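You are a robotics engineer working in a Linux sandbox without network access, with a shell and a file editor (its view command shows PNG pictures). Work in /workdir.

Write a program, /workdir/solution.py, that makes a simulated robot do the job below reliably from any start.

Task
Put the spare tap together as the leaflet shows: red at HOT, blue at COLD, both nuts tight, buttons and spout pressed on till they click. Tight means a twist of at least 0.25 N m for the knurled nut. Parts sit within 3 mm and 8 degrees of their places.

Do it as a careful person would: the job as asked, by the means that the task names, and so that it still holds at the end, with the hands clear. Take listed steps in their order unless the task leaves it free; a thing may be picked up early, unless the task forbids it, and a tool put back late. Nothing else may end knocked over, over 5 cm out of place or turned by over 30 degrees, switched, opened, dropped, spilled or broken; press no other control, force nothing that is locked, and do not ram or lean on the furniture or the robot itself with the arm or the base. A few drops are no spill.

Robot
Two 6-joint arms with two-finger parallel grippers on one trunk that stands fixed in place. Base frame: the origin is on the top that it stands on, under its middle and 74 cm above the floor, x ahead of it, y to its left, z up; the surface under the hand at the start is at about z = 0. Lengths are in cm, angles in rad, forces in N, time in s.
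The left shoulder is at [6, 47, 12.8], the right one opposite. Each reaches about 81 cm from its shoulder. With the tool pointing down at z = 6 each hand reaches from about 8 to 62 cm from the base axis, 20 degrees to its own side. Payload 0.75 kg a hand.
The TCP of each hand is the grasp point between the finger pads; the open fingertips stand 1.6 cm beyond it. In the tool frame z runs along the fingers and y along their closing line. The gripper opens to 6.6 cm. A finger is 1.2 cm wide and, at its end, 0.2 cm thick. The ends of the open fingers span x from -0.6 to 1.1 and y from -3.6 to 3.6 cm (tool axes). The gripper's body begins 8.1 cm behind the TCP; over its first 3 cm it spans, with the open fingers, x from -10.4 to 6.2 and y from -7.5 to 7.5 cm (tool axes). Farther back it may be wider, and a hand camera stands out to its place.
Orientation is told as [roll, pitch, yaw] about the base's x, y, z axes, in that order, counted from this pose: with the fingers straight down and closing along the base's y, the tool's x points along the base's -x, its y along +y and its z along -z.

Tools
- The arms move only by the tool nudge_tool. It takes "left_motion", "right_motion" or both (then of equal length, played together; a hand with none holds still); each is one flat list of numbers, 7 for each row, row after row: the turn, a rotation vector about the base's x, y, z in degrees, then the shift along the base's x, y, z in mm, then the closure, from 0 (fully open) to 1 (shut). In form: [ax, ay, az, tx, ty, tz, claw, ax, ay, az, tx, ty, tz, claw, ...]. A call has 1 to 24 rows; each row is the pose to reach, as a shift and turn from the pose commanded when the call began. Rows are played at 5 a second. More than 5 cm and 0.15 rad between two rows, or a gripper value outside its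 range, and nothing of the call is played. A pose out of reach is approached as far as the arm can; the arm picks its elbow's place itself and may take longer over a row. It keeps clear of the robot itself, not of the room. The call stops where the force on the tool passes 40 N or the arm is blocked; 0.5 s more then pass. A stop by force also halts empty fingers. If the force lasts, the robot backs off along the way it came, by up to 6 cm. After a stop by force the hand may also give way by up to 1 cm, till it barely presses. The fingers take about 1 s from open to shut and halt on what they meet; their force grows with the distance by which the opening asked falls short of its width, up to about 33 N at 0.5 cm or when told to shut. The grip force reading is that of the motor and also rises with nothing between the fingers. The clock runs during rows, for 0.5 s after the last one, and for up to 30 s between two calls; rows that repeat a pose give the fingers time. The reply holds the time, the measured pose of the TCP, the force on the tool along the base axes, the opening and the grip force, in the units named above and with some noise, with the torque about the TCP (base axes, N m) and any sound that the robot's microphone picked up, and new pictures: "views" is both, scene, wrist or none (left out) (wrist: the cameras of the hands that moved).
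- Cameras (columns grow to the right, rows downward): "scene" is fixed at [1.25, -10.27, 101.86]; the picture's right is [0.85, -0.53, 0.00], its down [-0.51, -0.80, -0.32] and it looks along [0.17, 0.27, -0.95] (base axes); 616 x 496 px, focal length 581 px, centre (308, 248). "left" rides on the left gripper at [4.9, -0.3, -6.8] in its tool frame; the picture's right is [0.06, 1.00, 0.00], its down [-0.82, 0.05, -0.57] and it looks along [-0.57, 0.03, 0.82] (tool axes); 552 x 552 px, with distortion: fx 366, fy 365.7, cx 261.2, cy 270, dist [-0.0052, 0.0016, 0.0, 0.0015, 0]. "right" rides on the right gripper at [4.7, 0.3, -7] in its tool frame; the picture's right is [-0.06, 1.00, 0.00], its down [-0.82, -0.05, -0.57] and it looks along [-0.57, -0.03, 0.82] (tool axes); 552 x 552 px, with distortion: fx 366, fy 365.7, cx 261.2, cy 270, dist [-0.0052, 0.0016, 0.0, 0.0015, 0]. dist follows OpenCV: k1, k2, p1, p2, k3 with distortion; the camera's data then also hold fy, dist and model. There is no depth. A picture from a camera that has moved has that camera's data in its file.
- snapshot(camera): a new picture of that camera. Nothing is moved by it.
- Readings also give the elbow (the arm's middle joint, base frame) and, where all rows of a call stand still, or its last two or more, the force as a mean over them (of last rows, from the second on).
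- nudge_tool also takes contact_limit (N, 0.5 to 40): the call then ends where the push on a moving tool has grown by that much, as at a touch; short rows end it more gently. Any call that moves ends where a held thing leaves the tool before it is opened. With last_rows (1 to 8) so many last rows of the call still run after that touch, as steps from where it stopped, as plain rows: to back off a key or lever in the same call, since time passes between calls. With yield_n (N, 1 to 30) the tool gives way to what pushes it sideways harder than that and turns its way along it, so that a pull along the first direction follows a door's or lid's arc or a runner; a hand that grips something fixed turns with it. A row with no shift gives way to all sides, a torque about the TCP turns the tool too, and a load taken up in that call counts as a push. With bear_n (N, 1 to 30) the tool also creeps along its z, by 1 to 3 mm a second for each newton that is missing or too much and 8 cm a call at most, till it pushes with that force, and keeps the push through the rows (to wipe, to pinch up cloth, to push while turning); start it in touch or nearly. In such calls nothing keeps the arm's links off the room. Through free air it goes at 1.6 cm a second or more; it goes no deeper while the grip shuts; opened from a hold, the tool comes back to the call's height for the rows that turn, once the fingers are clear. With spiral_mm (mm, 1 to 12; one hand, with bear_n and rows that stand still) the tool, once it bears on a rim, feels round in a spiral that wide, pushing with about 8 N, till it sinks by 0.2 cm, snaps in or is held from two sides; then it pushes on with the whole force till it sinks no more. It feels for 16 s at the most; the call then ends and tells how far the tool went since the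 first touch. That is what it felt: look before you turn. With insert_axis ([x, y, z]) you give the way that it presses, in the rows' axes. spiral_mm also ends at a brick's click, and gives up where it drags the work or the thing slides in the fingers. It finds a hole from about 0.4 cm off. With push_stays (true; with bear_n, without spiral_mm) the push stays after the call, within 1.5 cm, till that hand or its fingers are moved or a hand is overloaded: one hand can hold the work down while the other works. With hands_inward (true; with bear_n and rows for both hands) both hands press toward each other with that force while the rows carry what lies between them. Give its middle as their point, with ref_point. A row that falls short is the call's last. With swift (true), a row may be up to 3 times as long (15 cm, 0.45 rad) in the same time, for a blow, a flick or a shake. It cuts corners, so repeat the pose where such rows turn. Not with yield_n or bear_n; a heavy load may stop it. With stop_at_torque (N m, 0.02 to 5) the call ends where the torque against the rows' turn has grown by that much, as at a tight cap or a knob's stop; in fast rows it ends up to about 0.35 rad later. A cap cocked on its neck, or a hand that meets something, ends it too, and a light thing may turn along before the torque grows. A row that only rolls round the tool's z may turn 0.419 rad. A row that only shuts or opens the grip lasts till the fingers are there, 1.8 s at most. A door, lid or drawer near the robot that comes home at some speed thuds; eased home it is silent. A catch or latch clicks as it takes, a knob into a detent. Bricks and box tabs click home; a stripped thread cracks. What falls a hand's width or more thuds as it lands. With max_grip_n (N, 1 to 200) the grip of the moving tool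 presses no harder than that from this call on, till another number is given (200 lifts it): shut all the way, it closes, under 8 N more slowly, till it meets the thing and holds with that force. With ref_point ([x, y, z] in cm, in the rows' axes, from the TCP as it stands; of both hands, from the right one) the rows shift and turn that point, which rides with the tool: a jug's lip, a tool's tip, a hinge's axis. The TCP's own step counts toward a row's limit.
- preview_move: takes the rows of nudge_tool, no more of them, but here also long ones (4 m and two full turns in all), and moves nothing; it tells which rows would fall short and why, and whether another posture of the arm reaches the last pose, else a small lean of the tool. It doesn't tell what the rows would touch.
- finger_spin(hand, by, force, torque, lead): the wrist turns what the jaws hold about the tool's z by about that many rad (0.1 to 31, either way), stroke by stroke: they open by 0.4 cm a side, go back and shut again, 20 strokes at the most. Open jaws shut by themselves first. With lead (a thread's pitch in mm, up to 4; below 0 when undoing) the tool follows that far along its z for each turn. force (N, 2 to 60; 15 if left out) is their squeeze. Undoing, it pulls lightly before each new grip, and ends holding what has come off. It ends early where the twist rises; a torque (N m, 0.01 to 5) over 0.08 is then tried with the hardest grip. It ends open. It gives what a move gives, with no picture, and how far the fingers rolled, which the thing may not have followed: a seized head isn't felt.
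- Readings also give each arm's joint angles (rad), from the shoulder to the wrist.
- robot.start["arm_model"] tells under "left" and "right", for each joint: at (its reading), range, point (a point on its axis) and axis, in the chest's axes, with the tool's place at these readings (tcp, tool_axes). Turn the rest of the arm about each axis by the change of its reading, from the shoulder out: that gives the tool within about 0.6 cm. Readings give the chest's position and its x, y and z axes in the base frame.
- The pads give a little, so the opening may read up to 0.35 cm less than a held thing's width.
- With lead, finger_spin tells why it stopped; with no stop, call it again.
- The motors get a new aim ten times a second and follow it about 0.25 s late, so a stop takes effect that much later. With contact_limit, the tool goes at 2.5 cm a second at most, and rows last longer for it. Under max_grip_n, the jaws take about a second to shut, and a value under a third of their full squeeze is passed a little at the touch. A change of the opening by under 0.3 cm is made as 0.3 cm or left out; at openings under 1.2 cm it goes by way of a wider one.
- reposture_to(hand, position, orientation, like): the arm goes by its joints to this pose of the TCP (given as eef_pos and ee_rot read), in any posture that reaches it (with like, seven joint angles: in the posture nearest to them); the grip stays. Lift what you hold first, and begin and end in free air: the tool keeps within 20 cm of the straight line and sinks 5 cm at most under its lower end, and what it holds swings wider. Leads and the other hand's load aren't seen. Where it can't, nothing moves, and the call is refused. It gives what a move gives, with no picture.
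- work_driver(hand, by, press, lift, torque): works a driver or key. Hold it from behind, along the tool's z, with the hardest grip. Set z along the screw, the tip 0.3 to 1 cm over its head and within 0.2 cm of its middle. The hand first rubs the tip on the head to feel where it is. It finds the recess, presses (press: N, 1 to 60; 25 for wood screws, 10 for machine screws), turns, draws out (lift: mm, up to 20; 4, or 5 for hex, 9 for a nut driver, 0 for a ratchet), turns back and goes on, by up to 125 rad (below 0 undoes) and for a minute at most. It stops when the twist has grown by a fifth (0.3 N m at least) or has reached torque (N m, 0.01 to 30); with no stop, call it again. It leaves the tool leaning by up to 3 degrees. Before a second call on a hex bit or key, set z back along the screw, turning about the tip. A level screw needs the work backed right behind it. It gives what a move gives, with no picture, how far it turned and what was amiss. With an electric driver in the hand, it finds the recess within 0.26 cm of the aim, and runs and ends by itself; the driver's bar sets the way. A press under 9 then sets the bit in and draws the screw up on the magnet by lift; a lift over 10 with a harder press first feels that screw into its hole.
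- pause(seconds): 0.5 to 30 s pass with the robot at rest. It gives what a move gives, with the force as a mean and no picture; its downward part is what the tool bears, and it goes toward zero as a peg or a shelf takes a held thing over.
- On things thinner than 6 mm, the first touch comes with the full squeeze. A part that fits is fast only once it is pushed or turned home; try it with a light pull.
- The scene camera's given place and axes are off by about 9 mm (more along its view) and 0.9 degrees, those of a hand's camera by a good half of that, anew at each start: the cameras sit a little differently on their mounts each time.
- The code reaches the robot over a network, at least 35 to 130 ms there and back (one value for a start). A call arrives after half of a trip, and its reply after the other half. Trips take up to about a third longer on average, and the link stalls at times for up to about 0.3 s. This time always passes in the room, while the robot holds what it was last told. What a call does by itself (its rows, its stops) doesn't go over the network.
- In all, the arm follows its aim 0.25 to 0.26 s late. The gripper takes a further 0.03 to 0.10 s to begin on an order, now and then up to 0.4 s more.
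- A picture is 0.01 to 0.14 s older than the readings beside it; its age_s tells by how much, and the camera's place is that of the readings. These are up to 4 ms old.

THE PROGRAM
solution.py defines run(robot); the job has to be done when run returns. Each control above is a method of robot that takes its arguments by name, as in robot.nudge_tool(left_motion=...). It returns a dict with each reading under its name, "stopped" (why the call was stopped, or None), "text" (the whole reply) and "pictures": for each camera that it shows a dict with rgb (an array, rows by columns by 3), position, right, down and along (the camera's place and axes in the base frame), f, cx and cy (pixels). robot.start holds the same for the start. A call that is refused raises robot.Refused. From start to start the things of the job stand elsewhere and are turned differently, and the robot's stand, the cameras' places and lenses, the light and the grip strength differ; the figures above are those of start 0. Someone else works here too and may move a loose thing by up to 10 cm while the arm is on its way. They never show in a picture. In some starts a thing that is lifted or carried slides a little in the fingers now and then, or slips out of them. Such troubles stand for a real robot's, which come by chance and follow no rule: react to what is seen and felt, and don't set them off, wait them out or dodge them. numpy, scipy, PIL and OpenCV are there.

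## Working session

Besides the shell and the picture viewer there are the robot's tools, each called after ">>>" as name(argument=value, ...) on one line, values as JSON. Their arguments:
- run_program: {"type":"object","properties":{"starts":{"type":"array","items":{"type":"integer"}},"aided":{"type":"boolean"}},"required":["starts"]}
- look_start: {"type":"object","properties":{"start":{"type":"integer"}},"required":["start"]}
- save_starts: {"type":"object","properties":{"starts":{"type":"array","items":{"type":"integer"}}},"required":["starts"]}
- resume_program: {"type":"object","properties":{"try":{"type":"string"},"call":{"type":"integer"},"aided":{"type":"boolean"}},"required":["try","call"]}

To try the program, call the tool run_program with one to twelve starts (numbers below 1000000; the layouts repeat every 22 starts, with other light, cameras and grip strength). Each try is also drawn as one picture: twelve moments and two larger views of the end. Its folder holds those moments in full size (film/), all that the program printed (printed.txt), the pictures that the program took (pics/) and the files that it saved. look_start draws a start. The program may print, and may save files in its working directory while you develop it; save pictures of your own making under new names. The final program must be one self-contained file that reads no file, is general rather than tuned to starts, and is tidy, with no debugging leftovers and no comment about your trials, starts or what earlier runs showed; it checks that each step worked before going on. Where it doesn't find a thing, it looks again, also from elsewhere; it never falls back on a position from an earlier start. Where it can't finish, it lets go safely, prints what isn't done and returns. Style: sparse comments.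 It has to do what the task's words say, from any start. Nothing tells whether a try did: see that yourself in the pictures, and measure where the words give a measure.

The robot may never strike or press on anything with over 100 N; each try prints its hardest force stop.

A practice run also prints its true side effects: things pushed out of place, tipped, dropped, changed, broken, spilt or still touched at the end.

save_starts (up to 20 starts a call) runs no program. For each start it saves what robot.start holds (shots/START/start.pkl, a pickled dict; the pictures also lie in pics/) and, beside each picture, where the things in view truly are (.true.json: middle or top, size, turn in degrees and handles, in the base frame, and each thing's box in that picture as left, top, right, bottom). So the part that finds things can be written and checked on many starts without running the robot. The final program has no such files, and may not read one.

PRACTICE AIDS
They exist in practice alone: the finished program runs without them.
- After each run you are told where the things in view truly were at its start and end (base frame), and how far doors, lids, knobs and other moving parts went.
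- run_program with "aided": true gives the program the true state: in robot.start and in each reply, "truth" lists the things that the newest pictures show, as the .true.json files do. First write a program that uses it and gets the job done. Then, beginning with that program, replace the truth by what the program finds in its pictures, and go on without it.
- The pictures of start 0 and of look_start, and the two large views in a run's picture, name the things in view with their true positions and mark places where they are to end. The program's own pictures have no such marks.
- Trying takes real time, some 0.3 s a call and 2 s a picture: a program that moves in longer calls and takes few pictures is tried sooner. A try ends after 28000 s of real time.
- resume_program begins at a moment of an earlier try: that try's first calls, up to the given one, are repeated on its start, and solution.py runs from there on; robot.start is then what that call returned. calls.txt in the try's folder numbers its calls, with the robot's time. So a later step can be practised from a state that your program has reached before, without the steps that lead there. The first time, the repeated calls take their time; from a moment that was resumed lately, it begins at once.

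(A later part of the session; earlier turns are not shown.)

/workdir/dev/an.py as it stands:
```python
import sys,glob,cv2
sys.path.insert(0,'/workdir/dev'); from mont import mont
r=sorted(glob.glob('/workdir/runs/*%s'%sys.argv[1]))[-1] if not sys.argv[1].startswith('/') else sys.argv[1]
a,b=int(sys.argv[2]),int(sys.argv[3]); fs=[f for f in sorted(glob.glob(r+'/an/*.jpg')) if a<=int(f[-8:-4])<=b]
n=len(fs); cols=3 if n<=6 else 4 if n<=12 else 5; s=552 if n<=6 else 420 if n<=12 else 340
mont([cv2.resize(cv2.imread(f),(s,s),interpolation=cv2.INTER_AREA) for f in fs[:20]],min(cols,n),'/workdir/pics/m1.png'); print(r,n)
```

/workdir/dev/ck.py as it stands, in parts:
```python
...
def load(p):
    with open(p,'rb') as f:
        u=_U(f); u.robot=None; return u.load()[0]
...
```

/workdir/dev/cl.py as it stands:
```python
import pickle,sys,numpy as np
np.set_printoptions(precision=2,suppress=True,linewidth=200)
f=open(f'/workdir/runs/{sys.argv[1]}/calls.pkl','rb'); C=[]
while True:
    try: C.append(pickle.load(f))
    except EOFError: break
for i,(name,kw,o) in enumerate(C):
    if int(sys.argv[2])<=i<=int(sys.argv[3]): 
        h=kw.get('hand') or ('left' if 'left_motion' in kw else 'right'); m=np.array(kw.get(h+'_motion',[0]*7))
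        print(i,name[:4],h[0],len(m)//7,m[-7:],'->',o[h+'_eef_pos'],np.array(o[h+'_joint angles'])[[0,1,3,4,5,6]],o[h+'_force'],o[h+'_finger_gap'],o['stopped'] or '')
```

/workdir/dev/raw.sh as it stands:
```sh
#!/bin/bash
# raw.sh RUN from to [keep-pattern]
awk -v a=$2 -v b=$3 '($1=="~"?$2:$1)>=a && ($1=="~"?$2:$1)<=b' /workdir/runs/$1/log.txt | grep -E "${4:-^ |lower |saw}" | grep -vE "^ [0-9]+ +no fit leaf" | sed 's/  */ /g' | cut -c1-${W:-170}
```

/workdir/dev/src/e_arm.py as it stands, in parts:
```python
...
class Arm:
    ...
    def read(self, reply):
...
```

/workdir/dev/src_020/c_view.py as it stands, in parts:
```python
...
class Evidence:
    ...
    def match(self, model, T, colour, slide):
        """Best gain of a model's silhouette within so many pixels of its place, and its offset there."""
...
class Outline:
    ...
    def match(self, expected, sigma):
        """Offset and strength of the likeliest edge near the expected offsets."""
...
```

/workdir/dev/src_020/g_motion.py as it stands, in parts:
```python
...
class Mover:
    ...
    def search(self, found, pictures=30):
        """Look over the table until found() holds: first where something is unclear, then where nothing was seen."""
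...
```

```bash
cd /workdir; cat dev/t26.py; cat dev/mk.sh; cat dev/ck.py | head -60; ls dev
```

```text
import pickle,sys,numpy as np,glob,os,re
def calls(r):
    f=open(f'{r}/calls.pkl','rb'); out=[]
    while True:
        try: out.append(pickle.load(f))
        except EOFError: return out
for run in sorted(glob.glob('/workdir/runs/0*_start*')):
    if os.path.basename(run)[:3] not in sys.argv[1:]: continue
    C=calls(run); L=open(run+'/log.txt').read().splitlines(); out=[]; base=[]
    for n,l in enumerate(L):
        m=re.match(r' (\d+) pick (\D+?) (left|right) ',l)
        if m:
            i=int(m[1]); h=m[3]
            if i+3>=len(C): continue
            fz=np.mean([C[k][2][h+'_force'][2] for k in (i+2,i+3)])
            if m[2]!='spout': base.append(fz); continue
            sw=[]
            for l2 in L[n+1:]:
                if re.search(' (plan|placed|CHECKPOINT) ',l2): break
                if ' held ' in l2: sw.append(round(float(l2.split('[')[1].split(']')[0].split()[4])))
                if 'left the tool' in l2: sw.append('LOST')
            out.append('%.1f g%.2f f%.0f %s'%(fz,C[i+1][2][h+'_finger_gap'],C[i+1][2][h+'_finger_force'],sw))
    print(os.path.basename(run)[-7:],'others %.1f'%np.median(base) if base else '',' | '.join(out))
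#!/bin/bash
for l in "$@"; do (timeout 550 python /workdir/dev/mock.py $l 2>&1 | tail -8) & if (( ++i % 2 == 0 )); then wait; fi; done; wait
for l in "$@"; do echo "== $l"; grep -v '^~' /tmp/mock$l/log.txt | grep -E "${PAT:-plan|TROUBLE|GAVE|twists|pressed|remove}" | cut -c1-170; done
import sys,os,runpy,types,pickle,glob
os.makedirs('/tmp/ckw',exist_ok=True); os.chdir('/tmp/ckw')
M=types.ModuleType('solution'); sys.modules['solution']=M; exec(open('/workdir/solution.py').read(),M.__dict__); globals().update({k:v for k,v in M.__dict__.items() if not k.startswith('__')})
def load(p):
    with open(p,'rb') as f:
        u=_U(f); u.robot=None; return u.load()[0]
def cks(r): return sorted(glob.glob(f'/workdir/runs/{r}/ck/*.pkl'),key=lambda p:int(os.path.basename(p)[:-4]))
import json
def states(r):
    f=open(f'/workdir/runs/{r}/states.pkl','rb'); out=[]
    while True:
        try: out.append(pickle.load(f))
        except EOFError: break
    pics=[p for p in sorted(glob.glob(f'/workdir/runs/{r}/pics/*.png'),key=lambda p:int(os.path.basename(p).split('_')[0])) if not os.path.basename(p).startswith('000')]
    for s,p in zip(out[::-1],pics[::-1]): s['pic']=p; assert s['hand'] in p
    return {s['call']:s for s in out}
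KIND={k.name:k for k in _kinds()}
def view_of(s):
    p=json.load(open(s['pic'][:-3]+'json')); p['rgb']=cv2.imread(s['pic'])[...,::-1]; v=View(p,s['balance'])
    v.blocked=v.mask(finger_model(s['gap']),inv(s['mount']),3).astype(np.float32); return v
def draw(v,items,text=''):
    im=np.ascontiguousarray((255*(np.clip(v.rgb[...,::-1],0,255)/255.)**.7).astype('uint8'))
    for m,T,c in items:
        for p in Outline(v,m,T,(),1).uv: cv2.circle(im,(int(round(p[0])),int(round(p[1]))),1,c,-1)
    im=im[::-1,::-1].copy(); cv2.putText(im,text,(4,18),0,.6,(0,255,255),2); return im
sys.path.insert(0,'/workdir/dev'); from mont import mont
CK
N
an.py
ba.py
build.py
ck.py
cl.py
data1.py
deckobs.pkl
ed.py
exp2.py
explib.py
fit_spout.py
fit_stands.py
hc.py
hc2.py
hcal.py
hooks.py
hq.pkl
hq.py
hq2.py
hq3.py
hq4.py
hset.pkl
hset.py
hv.py
hv2.py
jl.py
kin.py
layouts.json
lg.sh
lib.py
mk.sh
mock.py
models_dev.py
mont.py
raw.sh
score.py
self.pkl
spout.pkl
src
src_017
src_019
src_020
st2.py
st3.py
stat.py
t1.py
t10.py
t11.py
t12.py
t13.py
t14.py
t2.py
t20.py
t21.py
t22.py
t23.py
t24.py
t25.py
t26.py
t3.py
t4.py
t5.py
t6.py
t7.py
t8.py
t9.py
x_nut.py
x_self.py
x_survey.py
```

```bash
cd /workdir; python - <<'E'
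import json
L=json.load(open('dev/layouts.json'))
print(type(L), len(L))
it=L.items() if isinstance(L,dict) else enumerate(L)
for k,v in it:
    if isinstance(v,dict):
        print(k,{a:b for a,b in v.items() if 'spout' in a or 'deck' in a or 'tap' in a})
    else:
        print(k,[t for t in v if 'spout' in str(t)])
E
```

```text
<class 'dict'> 22
0 [{'name': 'spout flange', 'centre': [16.3, -5.7, 0.7], 'yaw': 72.0, 'tilt': 0}, {'name': 'tap spout', 'centre': [38.2, -7.7, 4.3], 'yaw': 172.0, 'tilt': 16}, {'name': 'spout stand', 'centre': [37.7, -22.0, 1.7], 'yaw': -90.0, 'tilt': 0}]
1 [{'name': 'spout flange', 'centre': [10.7, -19.1, 0.7], 'yaw': -123.0, 'tilt': 0}, {'name': 'tap spout', 'centre': [51.1, -27.2, 3.0], 'yaw': -135.0, 'tilt': 102}, {'name': 'spout stand', 'centre': [42.9, -32.5, 1.7], 'yaw': -70.0, 'tilt': 0}]
2 [{'name': 'spout flange', 'centre': [14.7, -27.1, 0.7], 'yaw': -102.0, 'tilt': 0}, {'name': 'tap spout', 'centre': [30.7, -45.8, 2.6], 'yaw': -102.0, 'tilt': 89}, {'name': 'spout stand', 'centre': [35.5, -37.4, 1.7], 'yaw': -87.0, 'tilt': 0}]
3 [{'name': 'spout flange', 'centre': [28.7, -3.5, 0.7], 'yaw': 156.0, 'tilt': 0}, {'name': 'tap spout', 'centre': [23.8, -34.7, 2.1], 'yaw': 72.0, 'tilt': 89}, {'name': 'spout stand', 'centre': [28.5, -26.3, 1.7], 'yaw': -66.0, 'tilt': 0}]
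4 [{'name': 'spout flange', 'centre': [11.7, -17.9, 0.7], 'yaw': 169.0, 'tilt': 0}, {'name': 'tap spout', 'centre': [29.1, -29.0, 2.1], 'yaw': 59.0, 'tilt': 89}, {'name': 'spout stand', 'centre': [37.7, -27.0, 1.7], 'yaw': -90.0, 'tilt': 0}]
5 [{'name': 'spout flange', 'centre': [21.4, -19.8, 0.7], 'yaw': -130.0, 'tilt': 0}, {'name': 'tap spout', 'centre': [27.8, -34.7, 2.1], 'yaw': 91.0, 'tilt': 89}, {'name': 'spout stand', 'centre': [37.7, -22.0, 1.7], 'yaw': -90.0, 'tilt': 0}]
6 [{'name': 'spout flange', 'centre': [10.3, -17.7, 0.7], 'yaw': 72.0, 'tilt': 0}, {'name': 'tap spout', 'centre': [25.6, -21.8, 2.1], 'yaw': 83.0, 'tilt': 89}, {'name': 'spout stand', 'centre': [32.8, -17.0, 1.7], 'yaw': -90.0, 'tilt': 0}]
7 [{'name': 'spout flange', 'centre': [12.5, -28.2, 0.7], 'yaw': 173.0, 'tilt': 0}, {'name': 'tap spout', 'centre': [27.6, -35.9, 2.8], 'yaw': -78.0, 'tilt': 89}, {'name': 'spout stand', 'centre': [28.7, -29.0, 1.7], 'yaw': -76.0, 'tilt': 0}]
8 [{'name': 'spout flange', 'centre': [21.6, -15.9, 0.7], 'yaw': -11.0, 'tilt': 0}, {'name': 'tap spout', 'centre': [38.7, -41.0, 3.1], 'yaw': -168.0, 'tilt': 89}, {'name': 'spout stand', 'centre': [46.0, -42.5, 1.7], 'yaw': -103.0, 'tilt': 0}]
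9 [{'name': 'spout flange', 'centre': [26.5, -23.4, 0.7], 'yaw': -17.0, 'tilt': 0}, {'name': 'tap spout', 'centre': [45.0, -12.3, 2.6], 'yaw': 20.0, 'tilt': 89}, {'name': 'spout stand', 'centre': [42.7, -17.0, 1.7], 'yaw': -90.0, 'tilt': 0}]
10 [{'name': 'spout flange', 'centre': [38.8, -24.8, 0.7], 'yaw': -78.0, 'tilt': 0}, {'name': 'tap spout', 'centre': [28.3, -42.2, 2.1], 'yaw': 102.0, 'tilt': 89}, {'name': 'spout stand', 'centre': [28.9, -33.8, 1.7], 'yaw': -95.0, 'tilt': 0}]
11 [{'name': 'spout flange', 'centre': [41.9, -11.1, 0.7], 'yaw': -79.0, 'tilt': 0}, {'name': 'tap spout', 'centre': [32.7, -39.9, 2.1], 'yaw': 126.0, 'tilt': 89}, {'name': 'spout stand', 'centre': [32.4, -33.5, 1.7], 'yaw': -115.0, 'tilt': 0}]
12 [{'name': 'spout flange', 'centre': [47.8, 9.9, 0.7], 'yaw': 122.0, 'tilt': 0}, {'name': 'tap spout', 'centre': [41.5, -26.5, 2.7], 'yaw': -127.0, 'tilt': 89}, {'name': 'spout stand', 'centre': [48.4, -20.9, 1.7], 'yaw': -102.0, 'tilt': 0}]
13 [{'name': 'spout flange', 'centre': [19.2, -18.2, 0.7], 'yaw': 52.0, 'tilt': 0}, {'name': 'tap spout', 'centre': [40.4, -31.8, 2.1], 'yaw': -159.0, 'tilt': 89}, {'name': 'spout stand', 'centre': [37.8, -21.7, 1.7], 'yaw': -91.0, 'tilt': 0}]
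14 [{'name': 'spout flange', 'centre': [23.9, -25.3, 0.7], 'yaw': -64.0, 'tilt': 0}, {'name': 'tap spout', 'centre': [30.1, -8.5, 2.1], 'yaw': 93.0, 'tilt': 89}, {'name': 'spout stand', 'centre': [37.7, -22.0, 1.7], 'yaw': -90.0, 'tilt': 0}]
15 [{'name': 'spout flange', 'centre': [32.1, -6.4, 0.7], 'yaw': 178.0, 'tilt': 0}, {'name': 'tap spout', 'centre': [47.1, -23.2, 6.5], 'yaw': -119.0, 'tilt': 4}, {'name': 'spout stand', 'centre': [49.7, -24.8, 1.7], 'yaw': -119.0, 'tilt': 0}]
16 [{'name': 'spout flange', 'centre': [30.8, -23.8, 0.7], 'yaw': 105.0, 'tilt': 0}, {'name': 'tap spout', 'centre': [43.8, -28.1, 2.8], 'yaw': 58.0, 'tilt': 89}, {'name': 'spout stand', 'centre': [42.8, -32.0, 1.7], 'yaw': -90.0, 'tilt': 0}]
17 [{'name': 'spout flange', 'centre': [11.8, -20.7, 0.7], 'yaw': 40.0, 'tilt': 0}, {'name': 'tap spout', 'centre': [23.6, -34.7, 2.1], 'yaw': 15.0, 'tilt': 89}, {'name': 'spout stand', 'centre': [33.8, -35.4, 1.7], 'yaw': -93.0, 'tilt': 0}]
18 [{'name': 'spout flange', 'centre': [8.7, -3.1, 0.7], 'yaw': 180.0, 'tilt': 0}, {'name': 'tap spout', 'centre': [43.2, -40.2, 2.1], 'yaw': 101.0, 'tilt': 89}, {'name': 'spout stand', 'centre': [45.8, -33.4, 1.7], 'yaw': -108.0, 'tilt': 0}]
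19 [{'name': 'spout flange', 'centre': [25.5, -14.0, 0.7], 'yaw': 137.0, 'tilt': 0}, {'name': 'tap spout', 'centre': [31.6, -32.7, 2.1], 'yaw': 128.0, 'tilt': 89}, {'name': 'spout stand', 'centre': [27.6, -25.8, 1.7], 'yaw': -78.0, 'tilt': 0}]
20 [{'name': 'spout flange', 'centre': [13.5, 7.4, 0.7], 'yaw': 31.0, 'tilt': 0}, {'name': 'tap spout', 'centre': [36.3, -22.6, 2.1], 'yaw': 116.0, 'tilt': 89}, {'name': 'spout stand', 'centre': [42.8, -17.0, 1.7], 'yaw': -90.0, 'tilt': 0}]
21 [{'name': 'spout flange', 'centre': [16.3, -34.3, 0.7], 'yaw': -65.0, 'tilt': 0}, {'name': 'tap spout', 'centre': [38.3, -36.1, 2.7], 'yaw': -62.0, 'tilt': 84}, {'name': 'spout stand', 'centre': [31.3, -31.7, 1.7], 'yaw': -63.0, 'tilt': 0}]
```

```bash
cd /workdir; cat dev/mock.py
```

```text
# crude stand-in for the robot, only to catch logic errors before a real try
import sys,os,json,pickle,runpy,time
lay=int(sys.argv[1]); d=f'/tmp/mock{lay}'; os.system(f'rm -rf {d}'); os.makedirs(d); os.chdir(d)
S=runpy.run_path('/workdir/solution.py'); globals().update({k:v for k,v in S.items() if not k.startswith('__')})
L=json.load(open('/workdir/dev/layouts.json'))[str(lay)]; rng=np.random.default_rng(lay)
KN={'red cartridge':RED_CARTRIDGE,'blue cartridge':BLUE_CARTRIDGE,'valve cover':COVER,'square handle':HANDLE,'knurled nut':NUT,'red button':RED_BUTTON,'blue button':BLUE_BUTTON,'spout flange':FLANGE,'tap spout':SPOUT,'cartridge stand':CARTRIDGE_STAND,'spout stand':SPOUT_STAND,'leaflet':LEAFLET}
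B=[]; dk=(35,-10)
for t in L:
    k=KN[t['name']]; x,y,z=t['centre']
    if k is CARTRIDGE_STAND: dk=(x+13.5,y-7)
    if k is SPOUT:
        R=turn(EZ,t['yaw']+90)@(turn(EX,-90 if t['yaw']>0 else 90) if t['tilt']>45 else turn(EY,-t['tilt'])); T=pose((x,y,z))@R@pose(-k.model.centre)
    else: T=standing(x,y,t['yaw']+(90 if k is LEAFLET else 0))
    B.append([k,T])
B.append([DECK,standing(*dk)])
COL={BRASS:(170,140,70),WHITE:(200,195,185),RED:(170,50,50),BLUE:(40,80,160),WOOD:(165,120,85),DARK:(45,43,40),HOLE:(60,50,30)}
class R:
    class Refused(Exception): pass
    def __init__(s):
        s.st=pickle.load(open(f'/workdir/shots/{lay}/start.pkl','rb')); s.A={}
        for h in('left','right'):
            c=Chain(s.st,h); T=pose(s.st[h+'_eef_pos'],Rotation.from_euler('xyz',s.st[h+'_ee_rot']).as_matrix()@DOWN); p=s.st['pictures'][h]
            s.A[h]=dict(c=c,q=c.joints(T),cmd=T,gap=6.6,off=rng.normal(0,[.01,.015,.015,.03,.03,.03]),M=inv(T)@View(p,(0,0)).told,held=None,F=0,dM=pose(rng.normal(0,.25,3)),snd='',turns=0)
        s.start=s.st
    def true(s,a): return a['c'].tool(a['q']+a['off'])
    def reply(s,stopped=None,**extra):
        o=dict(stopped=stopped,text='t: 0',pictures={},**extra)
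        for h,a in s.A.items():
            T=a['c'].tool(a['q']); o[h+'_eef_pos']=list(T[:3,3].round(2)); o[h+'_ee_rot']=list(Rotation.from_matrix(T[:3,:3]@DOWN).as_euler('xyz').round(3)); o[h+'_finger_gap']=a['gap']; o[h+'_force']=[0,0,a['F']]; o[h+'_moment']=[0,0,0.4*(a['turns']>17)]; o[h+'_joint angles']=[0]*7; o[h+'_finger_force']=0
            o['text']+=a['snd']; a['snd']=''
        return o
    def floor(s,b):
        k,T=b; p=T[:3,3]-[*dk,0]
        if abs(p[0])<1 and min(abs(p[1]-y) for y in(-10,0,10))<1 and k in S.get('LEVEL',{}): return S['LEVEL'][k]-T[2,3]
        return -apply(T,k.model.corners)[:,2].min()
    def drive(s,a,T,claw):
        aim=a['c'].joints(T); assert (aim>a['c'].low-.02).all() and (aim<a['c'].high+.02).all(),aim
        hi=np.array([4,40,13,4,6,7])*1e-3; lo=np.array([-4,0,0,-5,-8,-6])*1e-3; q=np.clip(a['q'],aim+lo,aim+hi); a['turns']=(a['turns']+max(q[5]-a['q'][5],0)*bool(a['held'] and a['held'][0][0] is NUT)) if s.true(a)[2,3]<9 else 0; a['q']=q+(q!=a['q'])*rng.normal(0,.0007,6); a['cmd']=T; a['F']=0
        if a['held']:
            b,rel=a['held']; b[1]=s.true(a)@rel; up=s.floor(b)
            if up>0: a['q']=a['c'].joints(shifted(a['c'].tool(a['q']),up*EZ)); b[1]=s.true(a)@rel; a['F']=up*12; a['snd']='\nsound: a click'*(b[0] in(SPOUT,*BUTTONS))
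        if claw is None: return
        want=6.6*(1-claw)
        if a['held'] and want>a['gap']: b=a['held'][0]; b[1]=shifted(b[1],s.floor(b)*EZ); a['held']=None
        if not a['held']:
            W=s.true(a); line=apply(W,PINCH+np.linspace(-a['gap']/2,a['gap']/2,67)[:,None]*EY)
            for b in sorted(B,key=lambda b:-b[0].size):
                ins=b[0].model.clearance(apply(inv(b[1]),line))<0
                if b[0].loose and ins.any() and np.ptp(np.flatnonzero(ins))*a['gap']/66>want: a['gap']=np.ptp(np.flatnonzero(ins))*a['gap']/66; a['held']=(b,inv(W)@b[1]); break
            else: a['gap']=want
    def nudge_tool(s,left_motion=None,right_motion=None,**kw):
        for h,m in(('left',left_motion),('right',right_motion)):
            if m:
                a=s.A[h]; C=P=a['cmd']; m=np.reshape(m,(-1,7)); assert len(m)<=24
                for r in m:
                    T=pose(C[:3,3]+r[3:6]/10,rot(rad(r[:3]))@C[:3,:3]); assert distance(T,P)<5 and angle(T,P)<8.59,(distance(T,P),angle(T,P)); P=T; s.drive(a,T,r[6])
        return s.snapshot('left' if left_motion else 'right') if kw.get('views')=='wrist' else s.reply()
    def reposture_to(s,hand,position,orientation,like=None):
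        s.drive(s.A[hand],pose(position,Rotation.from_euler('xyz',orientation).as_matrix()@DOWN),None); return s.reply()
    def pause(s,seconds): return s.reply()
    def finger_spin(s,hand,**kw): return s.reply('the twist rose',strokes=3)
    def snapshot(s,camera):
        a=s.A[camera]; p=dict(s.st['pictures'][camera]); told=a['c'].tool(a['q'])@a['M']
        p.update(position=told[:3,3],right=told[:3,0],down=told[:3,1],along=told[:3,2]); v=View(p,(0,0)); base=inv(s.true(a)@a['dM']@a['M'])
        im=np.zeros((1104,1104,3),'uint8'); im[:]=(85,102,115); items=[]
        for k,T in B:
            for pc in k.model.pieces:
                m=Model(); m.pieces=[pc]; items.append((apply(T,pc[5])[:,2].max()-30*(k is LEAFLET),m,base@T))
            m=Model(); m.holes=k.model.holes; items.append((apply(T,k.model.corners)[:,2].max()+.001,m,base@T))
        items.append((99,finger_model(a['gap']),base@s.true(a)))
        for z,m,T in sorted(items,key=lambda i:i[0]):
            for poly,mat in v.outlines(m,T):
                if not m.holes or T[2,3]>3: cv2.fillConvexPoly(im,np.round((poly*2+.5-.5*unit(poly-poly.mean(0)))*8).astype('i4'),tuple(float(c*(.85+.15*(z%1))) for c in COL[mat]),shift=3)
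                if m.pieces and mat in (BRASS,RED,BLUE) and T[2,3]<18 and (inv(T)[2,3]>12 or inv(T)[2,3]>m.pieces[0][5][:,2].max()) and np.ptp(m.pieces[0][5][:,2])<4:
                    pts=m.pieces[0][5]; zs=np.unique(pts[:,2].round(3))
                    for zz,sh in ([(zs[-2],1.15)] if len(zs)==3 and len(pts)==36 and np.ptp(pts[:,0])>2 else [])+[(zs[-1],.7)]:
                        P=apply(T,pts[np.abs(pts[:,2]-zz)<.002])
                        if P[:,2].min()>1 and len(P)>2: cv2.fillConvexPoly(im,np.round((cv2.convexHull(v.project(P).astype('f4'))[:,0]*2+.5)*8).astype('i4'),tuple(float(c*sh) for c in COL[mat]),shift=3)
        p['rgb']=cv2.resize(im,(552,552),interpolation=cv2.INTER_AREA); o=s.reply(); o['pictures']={camera:p}; return o
t=time.time(); S['run'](R()); print('mock',lay,'%.0f s'%(time.time()-t))
```

```bash
cd /workdir; cat > dev/t27.py <<'E'
import pickle,sys,numpy as np,glob,os,re
def calls(r):
    f=open(f'{r}/calls.pkl','rb'); out=[]
    while True:
        try: out.append(pickle.load(f))
        except EOFError: return out
n=0
for run in sorted(glob.glob('/workdir/runs/0*_start*')):
    if os.path.basename(run)[:3] < sys.argv[1] or not os.path.exists(run+'/log.txt'): continue
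    L=open(run+'/log.txt').read().splitlines(); C=None; last=None; picks=0; ev=[]; plan=''
    for l in L:
        m=re.match(r' (\d+) pick (\D+?) (left|right) ',l)
        if m: last=(int(m[1]),m[2],m[3]); picks+=1
        if re.match(r' \d+ plan ',l): plan=l.split('cost')[1][:24]
        if l[0]==' ' and ('left the tool' in l or 'slipped out' in l or 'thud' in l):
            C=C or calls(run); i=int(l.split()[0])
            if last and i<len(C): ev.append('%d %s dt %.1f z %.0f [%s] %s'%(i,last[1],C[i][2]['t']-C[last[0]+1][2]['t'],C[i][2][last[2]+'_eef_pos'][2],plan,'thud' if 'thud' in l else 'left' if 'left the' in l else 'slipped'))
    n+=1
    if ev: print(os.path.basename(run),picks,'; '.join(ev))
print(n,'runs')
E
python dev/t27.py 010; python - <<'E'
import json
L=json.load(open('/workdir/dev/layouts.json'))
for k,v in L.items(): print(k,[(t['name'][:6],t['centre'],t['tilt']) for t in v if 'cartridge' in t['name']],[(t['name'],t['centre'][2],t['tilt']) for t in v if t['tilt']>2 and 'spout' not in t['name']])
E
```

```text
014_start4 4 301 nut dt 68.2 z 8 [ 0.5 ('left', 0, array([] left
015_start15 11 279 nut dt 2.5 z 5 [ 0.5 ('right', 0, array(] left; 279 nut dt 2.5 z 5 [ 0.5 ('right', 0, array(] slipped; 296 nut dt 3.1 z 5 [ 0.5 ('right', 0, array(] left; 296 nut dt 3.1 z 5 [ 0.5 ('right', 0, array(] slipped
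015_start9 9 288 nut dt 159.5 z 10 [ 2.0 ('right', -8, array] left
017_start52 4 274 nut dt 52.1 z 8 [ 0.2 ('right', 0, array(] slipped
017_start55 15 679 flange dt 37.4 z 6 [ 5.7 ('right', -16, arra] slipped; 695 flange dt 70.3 z 27 [ 5.7 ('right', -16, arra] thud; 713 flange dt 3.0 z 4 [ 1.6 ('right', 0, array(] left; 740 flange dt 18.5 z 13 [ 1.6 ('right', 0, array(] left
017_start56 12 677 spout dt 93.9 z 18 [ 1.3 ('right', -52, arra] left
020_start53 15 308 nut dt 134.2 z 10 [ 2.2 ('left', 8, array([] left
020_start66 13 243 nut dt 180.0 z 7 [ 0.3 ('left', 0, array([] left
020_start68 3 194 nut dt 132.0 z 9 [ 3.5 ('right', 16, array] left; 262 nut dt 251.4 z 9 [ 3.5 ('right', 16, array] left; 312 nut dt 338.6 z 8 [ 3.5 ('right', 16, array] left
020_start75 4 326 nut dt 128.3 z 10 [ 2.0 ('left', -8, array(] left; 359 nut dt 190.7 z 9 [ 2.0 ('left', -8, array(] left; 384 nut dt 233.8 z 9 [ 2.0 ('left', -8, array(] left; 399 nut dt 261.3 z 8 [ 2.0 ('left', -8, array(] left; 416 nut dt 288.3 z 8 [ 2.0 ('left', -8, array(] left; 432 nut dt 316.2 z 7 [ 2.0 ('left', -8, array(] left; 448 nut dt 342.4 z 9 [ 2.0 ('left', -8, array(] left; 465 nut dt 369.5 z 6 [ 2.0 ('left', -8, array(] left
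020_start76 16 344 nut dt 169.5 z 7 [ 0.2 ('right', 0, array(] left; 748 spout dt 12.0 z 22 [ 3.3 ('right', -52, arra] left
021_start78 4 141 nut dt 5.6 z 12 [ 0.2 ('left', 0, array([] left
021_start80 13 667 spout dt 20.0 z 34 [ 2.5 ('right', -52, arra] thud
021_start82 17 262 nut dt 3.0 z 5 [ 0.5 ('right', 0, array(] left
021_start83 19 747 spout dt 9.1 z 20 [ 1.4 ('right', -52, arra] left; 765 spout dt 6.9 z 8 [ 8.0 ('right', -90, arra] left; 816 spout dt 3.4 z 7 [ 1.7 ('left', -60, array] left; 818 spout dt 9.6 z 21 [ 1.7 ('left', -60, array] slipped; 863 spout dt 49.1 z 14 [ 1.7 ('left', -60, array] left
61 runs
0 [('red ca', [14.1, 32.8, 3.2], 0), ('blue c', [42.9, 29.1, 3.2], 0), ('cartri', [21.5, 12.0, 0.7], 0)] []
1 [('red ca', [49.4, 12.2, 3.2], 0), ('blue c', [48.5, -3.5, 3.2], 0), ('cartri', [26.5, 7.0, 0.7], 0)] []
2 [('red ca', [25.4, -24.2, 3.2], 0), ('blue c', [17.4, -2.1, 3.2], 0)] []
3 [('red ca', [48.5, -7.0, 3.2], 0), ('blue c', [9.8, 20.8, 3.2], 0), ('cartri', [26.5, 7.0, 0.7], 0)] []
4 [('red ca', [27.6, 3.3, 3.2], 0), ('blue c', [19.6, -7.1, 3.2], 0), ('cartri', [21.5, 7.0, 0.7], 0)] []
5 [('red ca', [42.6, 10.0, 3.2], 0), ('blue c', [28.8, 5.9, 3.2], 0), ('cartri', [21.5, 12.0, 0.7], 0)] []
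6 [('red ca', [23.1, -11.5, 3.2], 0), ('blue c', [41.3, 16.2, 3.2], 0), ('cartri', [16.5, 17.0, 0.7], 0)] []
7 [('red ca', [23.9, -0.1, 3.2], 0), ('blue c', [38.3, -3.0, 3.2], 0), ('cartri', [16.5, 7.0, 0.7], 0)] []
8 [('red ca', [45.1, 10.6, 3.2], 0), ('blue c', [41.2, -0.4, 3.2], 0), ('cartri', [21.5, -3.0, 0.7], 0)] []
9 [('red ca', [29.7, -12.3, 3.2], 0), ('blue c', [51.7, 6.8, 3.2], 0), ('cartri', [26.5, 17.0, 0.7], 0)] []
10 [('red ca', [42.1, 1.2, 3.2], 0), ('blue c', [19.4, 21.5, 3.2], 0), ('cartri', [16.5, 2.0, 0.7], 0)] []
11 [('red ca', [32.3, 19.1, 3.2], 0), ('blue c', [11.0, -3.9, 3.2], 0), ('cartri', [21.5, 2.0, 0.7], 0)] []
12 [('red ca', [13.0, 12.7, 3.2], 0), ('blue c', [32.9, 3.6, 3.2], 0), ('cartri', [26.5, 17.0, 0.7], 0)] []
13 [('red ca', [9.8, 19.4, 3.2], 0), ('blue c', [26.0, -2.1, 3.2], 0), ('cartri', [21.5, 12.0, 0.7], 0)] []
14 [('red ca', [26.5, 11.4, 3.2], 0), ('blue c', [20.3, 30.0, 3.2], 0), ('cartri', [21.5, 12.0, 0.7], 0)] []
15 [('red ca', [34.9, 25.5, 3.2], 0), ('blue c', [49.4, -4.2, 3.2], 0), ('cartri', [26.5, 12.0, 0.7], 0)] []
16 [('red ca', [24.0, -7.9, 3.2], 0), ('blue c', [46.5, -8.2, 3.2], 0), ('cartri', [26.5, 2.0, 0.7], 0)] []
17 [('red ca', [28.2, -1.5, 3.2], 0), ('blue c', [42.9, 2.6, 3.2], 0), ('cartri', [21.5, 2.0, 0.7], 0)] []
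18 [('red ca', [44.2, 1.0, 3.2], 0), ('blue c', [43.5, -14.3, 3.2], 0), ('cartri', [21.5, 2.0, 0.7], 0)] []
19 [('red ca', [47.0, 17.3, 3.2], 0), ('blue c', [23.0, 26.0, 3.2], 0), ('cartri', [26.5, 12.0, 0.7], 0)] []
20 [('red ca', [32.1, -8.1, 3.2], 0), ('blue c', [12.4, -4.8, 3.2], 0), ('cartri', [26.5, 17.0, 0.7], 0)] []
21 [('red ca', [35.7, 4.2, 3.2], 0), ('cartri', [16.5, 7.0, 0.7], 0)] []
```

```bash
cd /workdir; python dev/cl.py 021_start82 258 264 | cut -c1-200; dev/raw.sh 021_start82 255 275 | cut -c1-220; echo; python dev/cl.py 021_start78 136 142| cut -c1-200; dev/raw.sh 021_start78 135 143| cut -c1-220; echo;  dev/raw.sh 021_start83 735 900 '^ ' | grep -v "no fit\|saw" | cut -c1-190
```

```text
258 nudg r 2 [ 0.3   0.39 -0.09 -1.26  1.85  5.28  0.18] -> [13.31, 9.99, 1.95] [ 1.45  0.9   0.84 -0.02  1.37  0.46] [-0.9, -5.9, 0.7] 5.38 
259 nudg r 2 [-0.05 -0.36 -0.39  1.35 -0.14  0.56  0.18] -> [13.32, 10.02, 2.09] [ 1.45  0.9   0.84 -0.02  1.37  0.46] [-0.3, -4.0, 0.5] 5.38 
260 nudg r 2 [-0.04 -0.04 -0.04  0.15 -0.16 -0.    0.18] -> [13.33, 10.02, 2.08] [ 1.45  0.9   0.84 -0.02  1.37  0.46] [-0.6, -4.2, 1.1] 5.38 
261 nudg r 7 [0. 0. 0. 0. 0. 0. 1.] -> [13.44, 10.0, 2.08] [ 1.45  0.9   0.84 -0.03  1.37  0.47] [-0.9, -3.4, 1.6] 3.93 
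262 nudg r 8 [ 2.85 -0.34 -0.11  0.37  2.6  52.88  1.  ] -> [13.4, 10.07, 4.86] [ 1.45  0.87  0.79 -0.03  1.44  0.47] [-0.7, -3.3, -1.4] 0.0 stopped in row 8 (right hand): the held thing left the tool
263 repo r 1 [0 0 0 0 0 0 0] -> [13.45, 10.13, 5.33] [ 1.45  0.86  0.79 -0.03  1.44  0.47] [1.1, 4.6, -1.9] 0.0 
264 nudg r 24 [  -3.97    4.15  -54.    111.01 -595.99  181.26    1.  ] -> [24.94, -48.83, 26.62] [-0.1  -0.55  1.95  0.    1.74 -0.14] [3.2, 0.3, 2.1] 0.0 
 260 pick nut right [-0.04 0.47 -0.34 -0.03 -0.16 -0.09] [-0.6 -4.2 1.1]
 261 gap 3.93 33.3
 262 TEXT nudge_tool ['stopped in row 8 (right hand): the held thing left the tool; the commanded pose is now the measured one']
 262 TROUBLE the arm was stopped
 262 remove nut [13.89 8.92 3.58]
~ 267 saw deck q 0.61 n 24 chi 0 d 43 [-0.08 -0.11 -0.03 0.03 -0.01 -0.04]
~ 267 saw cover q 0.83 n 57 chi 0 d 28 [-0.1 -0.13 0.1 -0.01 -0.04 -0.06]
~ 267 saw red button q 0.91 n 19 chi 0 d 32 [ 0.19 -0.16 -0.07 -0.01 -0.01 -0.11]
~ 267 saw cartridge stand q 0.96 n 39 chi 0 d 34 [-0.08 -0.21 -0.17 0.02 -0.05 -0.06]
~ 267 saw flange q 0.93 n 31 chi 0 d 52 [ 0.21 0.13 0.07 -0.11 0.01 0.21]
~ 267 saw spout q 0.73 n 28 chi 0 d 60 [ 0.22 0.27 0.07 -0.06 -0.17 -0.02]
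~ 267 saw spout stand q 0.92 n 23 chi 0 d 63 [ 0.36 -0.22 -0.14 0.07 -0.01 -0.15]
~ 267 saw nut q 0.86 n 36 chi 0 d 29 [ 0.11 0.23 0.09 -0.07 0.04 0.38]
 267 new nut [13.01 8.74 0.8 ] yaw 0 tilt 0 q 0.86 trust 0.81
 267 plan nut [13.01 8.74 0.8 ] 98 84 cost 0.4 ('right', 0, array([ 39.74, -15.25, 5.49]), True)
~ 271 saw nut q 0.86 n 62 chi 1 d 17 [ 0.35 0.43 0.41 0.17 -0.09 0.5 ]
~ 271 saw cover q 0.97 n 56 chi 0 d 20 [-0.14 -0.04 -0.17 0.01 0.07 -0.18]
~ 273 saw nut q 0.76 n 78 chi 1 d 11 [ 0.14 -0.15 1.02 0.18 0. 1.8 ]
~ 273 saw cover q 0.85 n 49 chi 1 d 15 [-0.12 -0.15 -0.01 -0.01 0.08 -0.55]

136 nudg l 2 [-0.81 -0.39 -0.12  1.36 -2.8   0.04  0.18] -> [19.38, 15.43, 2.09] [1.15 0.19 2.08 0.05 0.89 0.13] [2.4, -4.1, -1.0] 5.38 
137 nudg l 2 [ 0.66  0.32 -0.13 -1.13  2.33 -0.04  0.18] -> [19.35, 15.42, 2.1] [1.15 0.19 2.08 0.05 0.89 0.13] [1.8, -4.1, -2.5] 5.38 
138 nudg l 7 [0. 0. 0. 0. 0. 0. 1.] -> [19.33, 15.47, 2.12] [1.15 0.18 2.08 0.05 0.89 0.13] [1.4, -2.4, -0.2] 3.94 
139 nudg l 6 [-1.03 -0.32 -0.19  1.75 -5.04 30.11  1.  ] -> [19.3, 15.32, 4.66] [1.15 0.14 2.04 0.05 0.98 0.13] [-0.6, -0.1, -3.8] 3.94 
140 nudg l 3 [-0.05  0.08 -0.16 -0.52  0.32 20.32  1.  ] -> [19.25, 15.32, 6.75] [1.15 0.1  2.01 0.05 1.04 0.13] [-0.4, 0.7, -5.6] 3.94 
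141 nudg l 10 [  1.52   0.97  28.88 175.85  71.28  81.59   1.  ] -> [29.94, 17.6, 12.05] [0.86 0.13 1.77 0.05 1.25 0.14] [-0.3, 0.3, -1.4] 0.0 stopped in row 6 (left hand): the held thing left the too
142 repo l 1 [0 0 0 0 0 0 0] -> [30.03, 17.53, 12.13] [0.86 0.13 1.77 0.04 1.25 0.14] [0.1, 0.2, -3.2] 0.0 
 137 pick nut left [-0.96 -0.33 0.11 0.32 -0.13 -0.18] [ 1.8 -4.1 -2.5]
 138 gap 3.94 32.7
 141 TEXT nudge_tool ['stopped in row 6 (left hand): the held thing left the tool; the commanded pose is now the measured one']
 141 TROUBLE the arm was stopped
 141 remove nut [30.16 17.91 10.75]
 141 plan nut [20.84 -9.53 0.79] 133 84 cost 1.1 ('left', 0, array([40.39, 20.3 , 5.48]), True)

 742 pick spout right [-0.47 -0.32 0.56 -0.08 0.69 0.25] [-1.2 -0.4 1.3]
 743 gap 4.35 33.0
 746 refind best 110 q 0.83 plain 3 q 0.16
 746 held True [ 1.18 0.09 -0.78 0.55 -28.55 0.52] 4.37 q 0.83
 747 TEXT nudge_tool ['stopped in row 12 (right hand): the held thing left the tool; the commanded pose is now the measured one']
 747 TROUBLE the arm was stopped
 747 remove spout [ 19.85 -13.02 17.42]
 751 new spout [ 9.98 -7.95 2.4 ] yaw -86 tilt 91 q 0.84 trust 0.75
 751 plan spout [ 9.98 -7.95 2.4 ] 6 25 cost 8.0 ('right', -90, array([ 4.72, -15.24, 2.19]), False)
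 760 pick spout right [-0.24 0.3 0.52 -0.18 -0.08 -0.06] [-1. 0.1 2. ]
 761 gap 4.08 32.6
 764 held True [-0.09 0.08 -0.57 -0.19 -0.67 0.42] 4.08 q 0.94
 765 TEXT nudge_tool ['stopped in row 8 (right hand): the held thing left the tool; the commanded pose is now the measured one']
 765 TROUBLE the arm was stopped
 765 remove spout [ 10.76 -13.74 6.98]
 769 new spout [ 13.36 -11.63 2.3 ] yaw -118 tilt 89 q 0.86 trust 0.79
 769 plan spout [ 13.36 -11.63 2.3 ] 2 25 cost 7.9 ('right', -90, array([ 4.72, -15.24, 2.19]), False)
 782 pick spout right [-0.48 -0.39 0.1 -0.54 0.33 -0.36] [-0.8 -4.3 -0.2]
 783 gap 4.08 32.7
 786 held True [ 0.83 0.01 0.02 0.21 -0.47 0.11] 4.08 q 0.91
 788 held True [ 0.88 0.03 -0.05 0.26 -0.44 0.12] 4.08 q 0.95
 798 plan spout [ 11.97 -14.88 2.25] 11 25 cost 1.7 ('left', -60, array([35.34, -4.89, 5.27]), True)
 813 pick spout left [ 0.13 -0.41 -0.45 -0.48 0.47 -0.19] [-1.2 5.7 -0.1]
 814 gap 4.37 33.0
 816 TEXT nudge_tool ['stopped in row 3 (left hand): the held thing left the tool; the commanded pose is now the measured one']
 816 TROUBLE the arm was stopped
 818 remove spout [30.29 -0.82 15.89]
 818 TROUBLE the spout slipped out
 825 new spout [ 12.27 -15.26 2.17] yaw 130 tilt 90 q 0.86 trust 0.80
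 825 plan spout [ 12.27 -15.26 2.17] 10 25 cost 1.7 ('left', -60, array([35.34, -4.89, 5.27]), True)
 842 pick spout left [ 0.29 0.54 0.45 -1.01 -0.52 -0.11] [0.8 0.6 2.4]
 843 gap 4.37 32.3
 846 refind best 70 q 0.75 plain 21 q 0.49
 846 held True [ 0.95 0.12 -0.42 -0.71 -18.93 -0.46] 4.35 q 0.75
 849 refind best 108 q 0.81 plain 4 q 0.17
 849 held True [ 1.38 -0.03 -0.43 -1.28 -46.23 0.63] 4.37 q 0.81
 849 TROUBLE the spout has moved in the fingers
 851 refind best 50 q 0.78 plain 3 q 0.13
 851 held True [ 1.95 0.07 2.41 -0.46 -6.65 0.06] 4.35 q 0.78
 851 TROUBLE the spout has moved in the fingers
 853 TEXT nudge_tool ['stopped in row 7 (left hand): the arm was blocked; the commanded pose is now the measured one']
 853 TROUBLE the arm was stopped
 855 TEXT nudge_tool ['stopped in row 6 (left hand): the arm was blocked; the commanded pose is now the measured one']
 855 TROUBLE the arm was stopped
 856 GAVE UP the arm was stopped
 859 refind best 80 q 0.75 plain 2 q 0.14
 859 held True [ 1.53 0.07 1.85 -0.71 -28.22 -0.58] 4.35 q 0.75
 859 TROUBLE the spout has moved in the fingers
 862 refind best 113 q 0.86 plain 8 q 0.23
 862 held True [ 1.74 0.01 1.39 0.52 -58.32 -0.36] 4.37 q 0.86
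 862 TROUBLE the spout has moved in the fingers
 863 TEXT nudge_tool ['stopped in row 11 (left hand): the held thing left the tool; the commanded pose is now the measured one']
 863 TROUBLE the arm was stopped
 863 remove spout [ 8.93 -17.86 14.46]
 863 cpu 64.980566534
```

```bash
cd /workdir; cat > dev/t26.py <<'E'
import pickle,sys,numpy as np,glob,os,re
for run in sorted(glob.glob('/workdir/runs/0*_start*')):
    if os.path.basename(run)[:3] not in sys.argv[1:] or not os.path.exists(run+'/log.txt'): continue
    L=open(run+'/log.txt').read().splitlines(); out=[]; on=False
    for l in L:
        if l[0]!=' ': continue
        w=l.split()
        if w[1]=='plan':
            on=w[2]=='spout'
            m=re.search(r"cost (\S+) \('(\w)\w+', (-?\d+),.*(True|False)",l)
            if on: out.append('| %s%s c%s%s'%(m[2],m[3],m[1],'' if m[4]=='True' else ' stop') if m else '| none')
        elif on and w[1]=='gap': out.append('g'+w[2])
        elif on and w[1]=='held': out.append('%d'%round(float(l.split('[')[1].split(']')[0].split()[4])))
        elif on and w[1]=='lowered': out.append('L')
        elif on and w[1]=='pressed': out.append('P')
        elif on and w[1]=='TEXT': out.append('LOST' if 'left the' in l else 'snap' if 'snap' in l else 'pop' if 'pop' in l else 'STOP')
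    if out: print(os.path.basename(run),' '.join(out))
E
python dev/t26.py 015 016 017 018 019 020 021
```

```text
016_start4 | r90 c6.7 stop g4.06 0 -1 | r-60 c1.5 g4.37 1 -1 -2 L 0 snap P
017_start44 | r-60 c7.6 stop g4.38 1 0
017_start45 | r-90 c6.7 stop g4.07 0 0 | l-60 c1.5 g4.37 0 0 0 L 1 snap P
017_start47 | r90 c6.7 stop g4.06 -1 -1 | r-60 c1.4 g4.38 -1 -1 -1 L 1 P snap P
017_start49 | r-52 c1.5 STOP | r-52 c1.5 STOP | r-52 c1.5 STOP | r-52 c1.5 STOP | r-52 c1.5 STOP | r-52 c1.5 STOP | r-52 c1.5 STOP | r-52 c1.5 STOP
017_start50 | r-52 c3.4 STOP | r-52 c4.2 STOP | r-52 c4.0 STOP | r-52 c4.0 STOP | r-52 c3.9 STOP | r-52 c3.9 STOP | r-52 c3.9 STOP | r-52 c3.9 STOP
017_start51 | r-60 c1.5 g4.37 0 2 2 L 2 snap P
017_start56 | r-52 c1.3 g4.37 6 5 13 L 13 13 L 13 13 L 13 85 LOST | l-60 c2.5 | none | none | none
017_start57 | r90 c8.2 stop g4.07 -1 -1 | l-60 c1.6 g4.37 0 0 0 L 3 4 L 6 P snap P
019_start48 | r90 c6.7 stop g4.07 -1 -1 | r-60 c1.5 g4.37 1 -3 -4 L -1 P snap P
019_start49 | r90 c8.0 stop | r-52 c4.2 g4.37 7 6 | r-60 c1.6 g4.37 1 0 0 L 3 snap P
019_start53 | none | none | none | none | none | none | none | none
019_start54 | r-52 c3.3 g4.38 0 0 0 L 1 snap P
019_start58 | r-52 c2.4 g4.37 -1 -2 -2 L 0 snap P
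019_start59 | r-52 c1.6 g4.37 1 0 0 L 3 snap P
019_start60 | r90 c6.7 stop | r-90 c6.9 stop g4.07 0 0 | r-60 c1.4 g4.37 1 -1 -1 L 1 snap P
019_start61 | r90 c6.7 stop g4.06 0 0 | r-52 c1.4 g4.38 0 0 0 L 4 P snap P
019_start62 | r-52 c1.4 g4.36 8 0 | r-60 c1.4 g4.36 -28 -31 -36 L -35 snap P
019_start63 | r-52 c1.4 g4.37 -5 -5 -5 L -1 snap P
019_start64 | r-52 c1.3 g4.37 10 10 | r-60 c1.4 g4.37 2 2 2 | r-60 c1.4 g4.37 1 1 1 L 1 P snap P
019_start65 | r-52 c1.7 g4.35 0 0 | r-52 c1.6 g4.39 0 -3 -4 L 0 snap P
020_start53 | r90 c7.8 stop g4.08 -1 STOP STOP -10 | l-90 c6.5 stop g4.08 -1 -1 | r-52 c1.3 g4.39 -12 -12 -12 L -7 snap P
020_start66 | r-60 c7.6 stop g4.38 3 3 | r-52 c1.4 g4.38 1 0 0 L 10 10 L 13 14 L 17 snap P
020_start67 | r-90 c6.7 stop g4.08 -1 -1 | l-60 c1.5 g4.37 1 0 0 L 4 snap P
020_start69 | r90 c7.7 stop g4.07 -1 -1 | r-60 c1.5 g4.37 -1 -9 -9 L -1 -1 L 2 4 L 13 13 L 14 15 L 19 snap P
020_start70 | r90 c6.7 stop g4.06 0 0 | r-60 c1.5 g4.38 0 -1 0 L 1 1 L 3 3 L 10 snap P
020_start71 | r90 c8.0 stop g4.07 -1 0 | r-60 c1.5 g4.37 -7 -7 -7 L 2 2 L 8 9 L 10 12 L 14 snap P
020_start72 | r90 c7.7 stop g4.07 -1 -1 | r-52 c2.0 g4.37 0 0 0 L 5 snap P
020_start73 | r-60 c1.5 | r-60 c1.5 g4.36 -2 -2 | r-60 c1.6 g4.36 0 0 0 L 7 snap P
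020_start74 | r-52 c1.4 g4.37 -2 -27 -27 L -21 snap P
020_start76 | r-52 c3.3 g4.37 0 LOST
021_start66 | r-60 c7.6 stop g4.38 3 4 | r-52 c1.3 g4.38 0 0 0 L 5 snap P
021_start68 | r-60 c1.3 g4.37 -28 -46 -46 L -42 snap P
021_start75 | r90 c7.8 stop g4.08 0 STOP -10 | l-90 c6.5 stop g4.08 -1 -1 | r-52 c1.3 g4.36 -27 -50 STOP 4 -2 -2 L 5 snap P
021_start77 | r-52 c1.4 g4.38 -5 -5 -5 L 0 snap P
021_start79 | r90 c7.2 stop g4.07 -1 0 | l-52 c1.6 g4.37 -1 -2 -1 L 3 snap P
021_start80 | r-52 c2.5 g4.37 -19 -51 LOST | l-8 c1.0 | r-38 c1.8 | l-16 c0.7 | r-38 c1.8 g0.0 | r-26 c3.5 | r38 c1.7
021_start82 | r90 c6.7 stop g4.08 0 -4 | r-52 c1.3 g4.37 0 0 0 L 8 8 L 9 11 L 20 19 L 24 snap P
021_start83 | r90 c6.7 stop g4.08 0 -4 | r-52 c1.4 g4.35 -29 LOST | r-90 c8.0 stop g4.08 -1 LOST | r-90 c7.9 stop g4.08 0 0 | l-60 c1.7 g4.37 LOST | l-60 c1.7 g4.37 -19 -46 -7 STOP STOP -28 -58 LOST
021_start84 | r-52 c1.4 g4.37 0 -2 -2 L 4 snap P
021_start85 | r-52 c1.4 g4.36 -1 -1 -1 L snap 10 pop 10 L 14 16 L 18
```

```bash
cd /workdir; dev/raw.sh 021_start75 780 815 '^ |route' | grep -v "no fit\|saw" | cut -c1-200; python dev/cl.py 021_start75 796 803 | cut -c1-220; python dev/an.py 021_start75 786 806
```

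```text
 783 placed flange True [-0.08 -0.54 0.1 0.19 -1.14 -0.05]
 783 CHECKPOINT 11
 783 plan spout [ 45.24 -12.3 2.6 ] 2 22 cost 7.8 ('right', 90, array([12.53, 0.61, 2.19]), False)
~ 783 left route [0, np.int32(1)] leeway 0 0 [23.23 50.05 26.08]
~ 784 right route [0, np.int32(1)] leeway 0 0 [ 50.42 -10.08 12.46]
 796 pick spout right [-0.49 -0.04 0.06 -0.65 0.15 -0.01] [10.5 7.6 0.9]
 797 gap 4.08 32.8
 800 refind best 61 q 0.88 plain 48 q 0.75
 800 held True [-1.36 0.17 1.16 0.91 -0.4 0.55] 4.08 q 0.88
~ 800 right route [0, np.int32(28), np.int32(1)] leeway 0 9 [14.75 -3.16 7.55]
 801 TEXT nudge_tool ['stopped in row 5 (right hand): the force on the tool passed its limit at 40 N (the readings are from after the stop); the commanded pose is now the
 801 TROUBLE the arm was stopped
~ 803 right route [0, np.int32(6), np.int32(1)] leeway 0 8 [15.69 1.78 7.55]
 805 refind best 73 q 0.93 plain 27 q 0.60
 805 held True [ -0.29 0.1 0.29 0.28 -10.09 0.24] 4.08 q 0.93
 813 plan spout [19.41 -1.69 2.22] 4 22 cost 6.5 ('left', -90, array([12.22, -1.26, 2.19]), False)
~ 813 right route [0, np.int32(1)] leeway 0 0 [ 23.18 -50.4 25.99]
~ 814 left route [0, np.int32(1)] leeway 0 0 [15.41 1.28 12.48]
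796 nudg r 2 [ 0.27  0.17  0.54 -0.68  0.85  0.07  0.16] -> [49.77, -10.49, 3.65] [0.67 0.98 0.63 0.06 1.6  1.6 ] [10.5, 7.6, 0.9] 5.56 
797 nudg r 7 [-0. -0. -0.  0.  0.  0.  1.] -> [49.71, -10.51, 3.8] [0.67 0.97 0.63 0.06 1.6  1.61] [-2.7, -3.5, -0.7] 4.08 
798 nudg r 7 [-0.85  1.04  0.32 -1.93 -1.65 12.63  1.  ] -> [49.71, -10.43, 6.26] [0.67 0.99 0.53 0.07 1.69 1.61] [-10.4, -7.6, -6.5] 4.08 
799 nudg r 4 [ 1.83 -2.28  0.02 -1.58 -1.28 37.75  1.  ] -> [49.38, -10.69, 5.82] [0.67 0.98 0.55 0.07 1.7  1.61] [11.0, 8.9, -8.3] 4.08 
800 nudg r 1 [-0. -0. -0.  0.  0.  0.  1.] -> [49.39, -10.69, 5.87] [0.67 0.98 0.55 0.07 1.7  1.61] [10.7, 7.9, -7.4] 4.08 
801 nudg r 24 [   4.     -7.11  153.54 -273.77   59.88    9.26    1.  ] -> [48.14, -11.21, 4.59] [0.68 0.96 0.64 0.06 1.68 1.36] [-6.2, -4.1, -4.3] 4.08 stopped in row 5 (right hand): the force on the tool passed its lim
802 nudg r 12 [ 3.78 -4.68  0.32  1.33  0.86 86.68  1.  ] -> [48.53, -11.0, 10.54] [0.68 0.93 0.49 0.06 1.8  1.37] [-0.1, 1.0, -8.9] 4.08 
803 repo r 1 [0 0 0 0 0 0 0] -> [48.51, -11.02, 10.65] [0.68 0.93 0.49 0.06 1.8  1.37] [-0.6, -0.7, -8.2] 4.08 
/workdir/runs/021_start75 4
```

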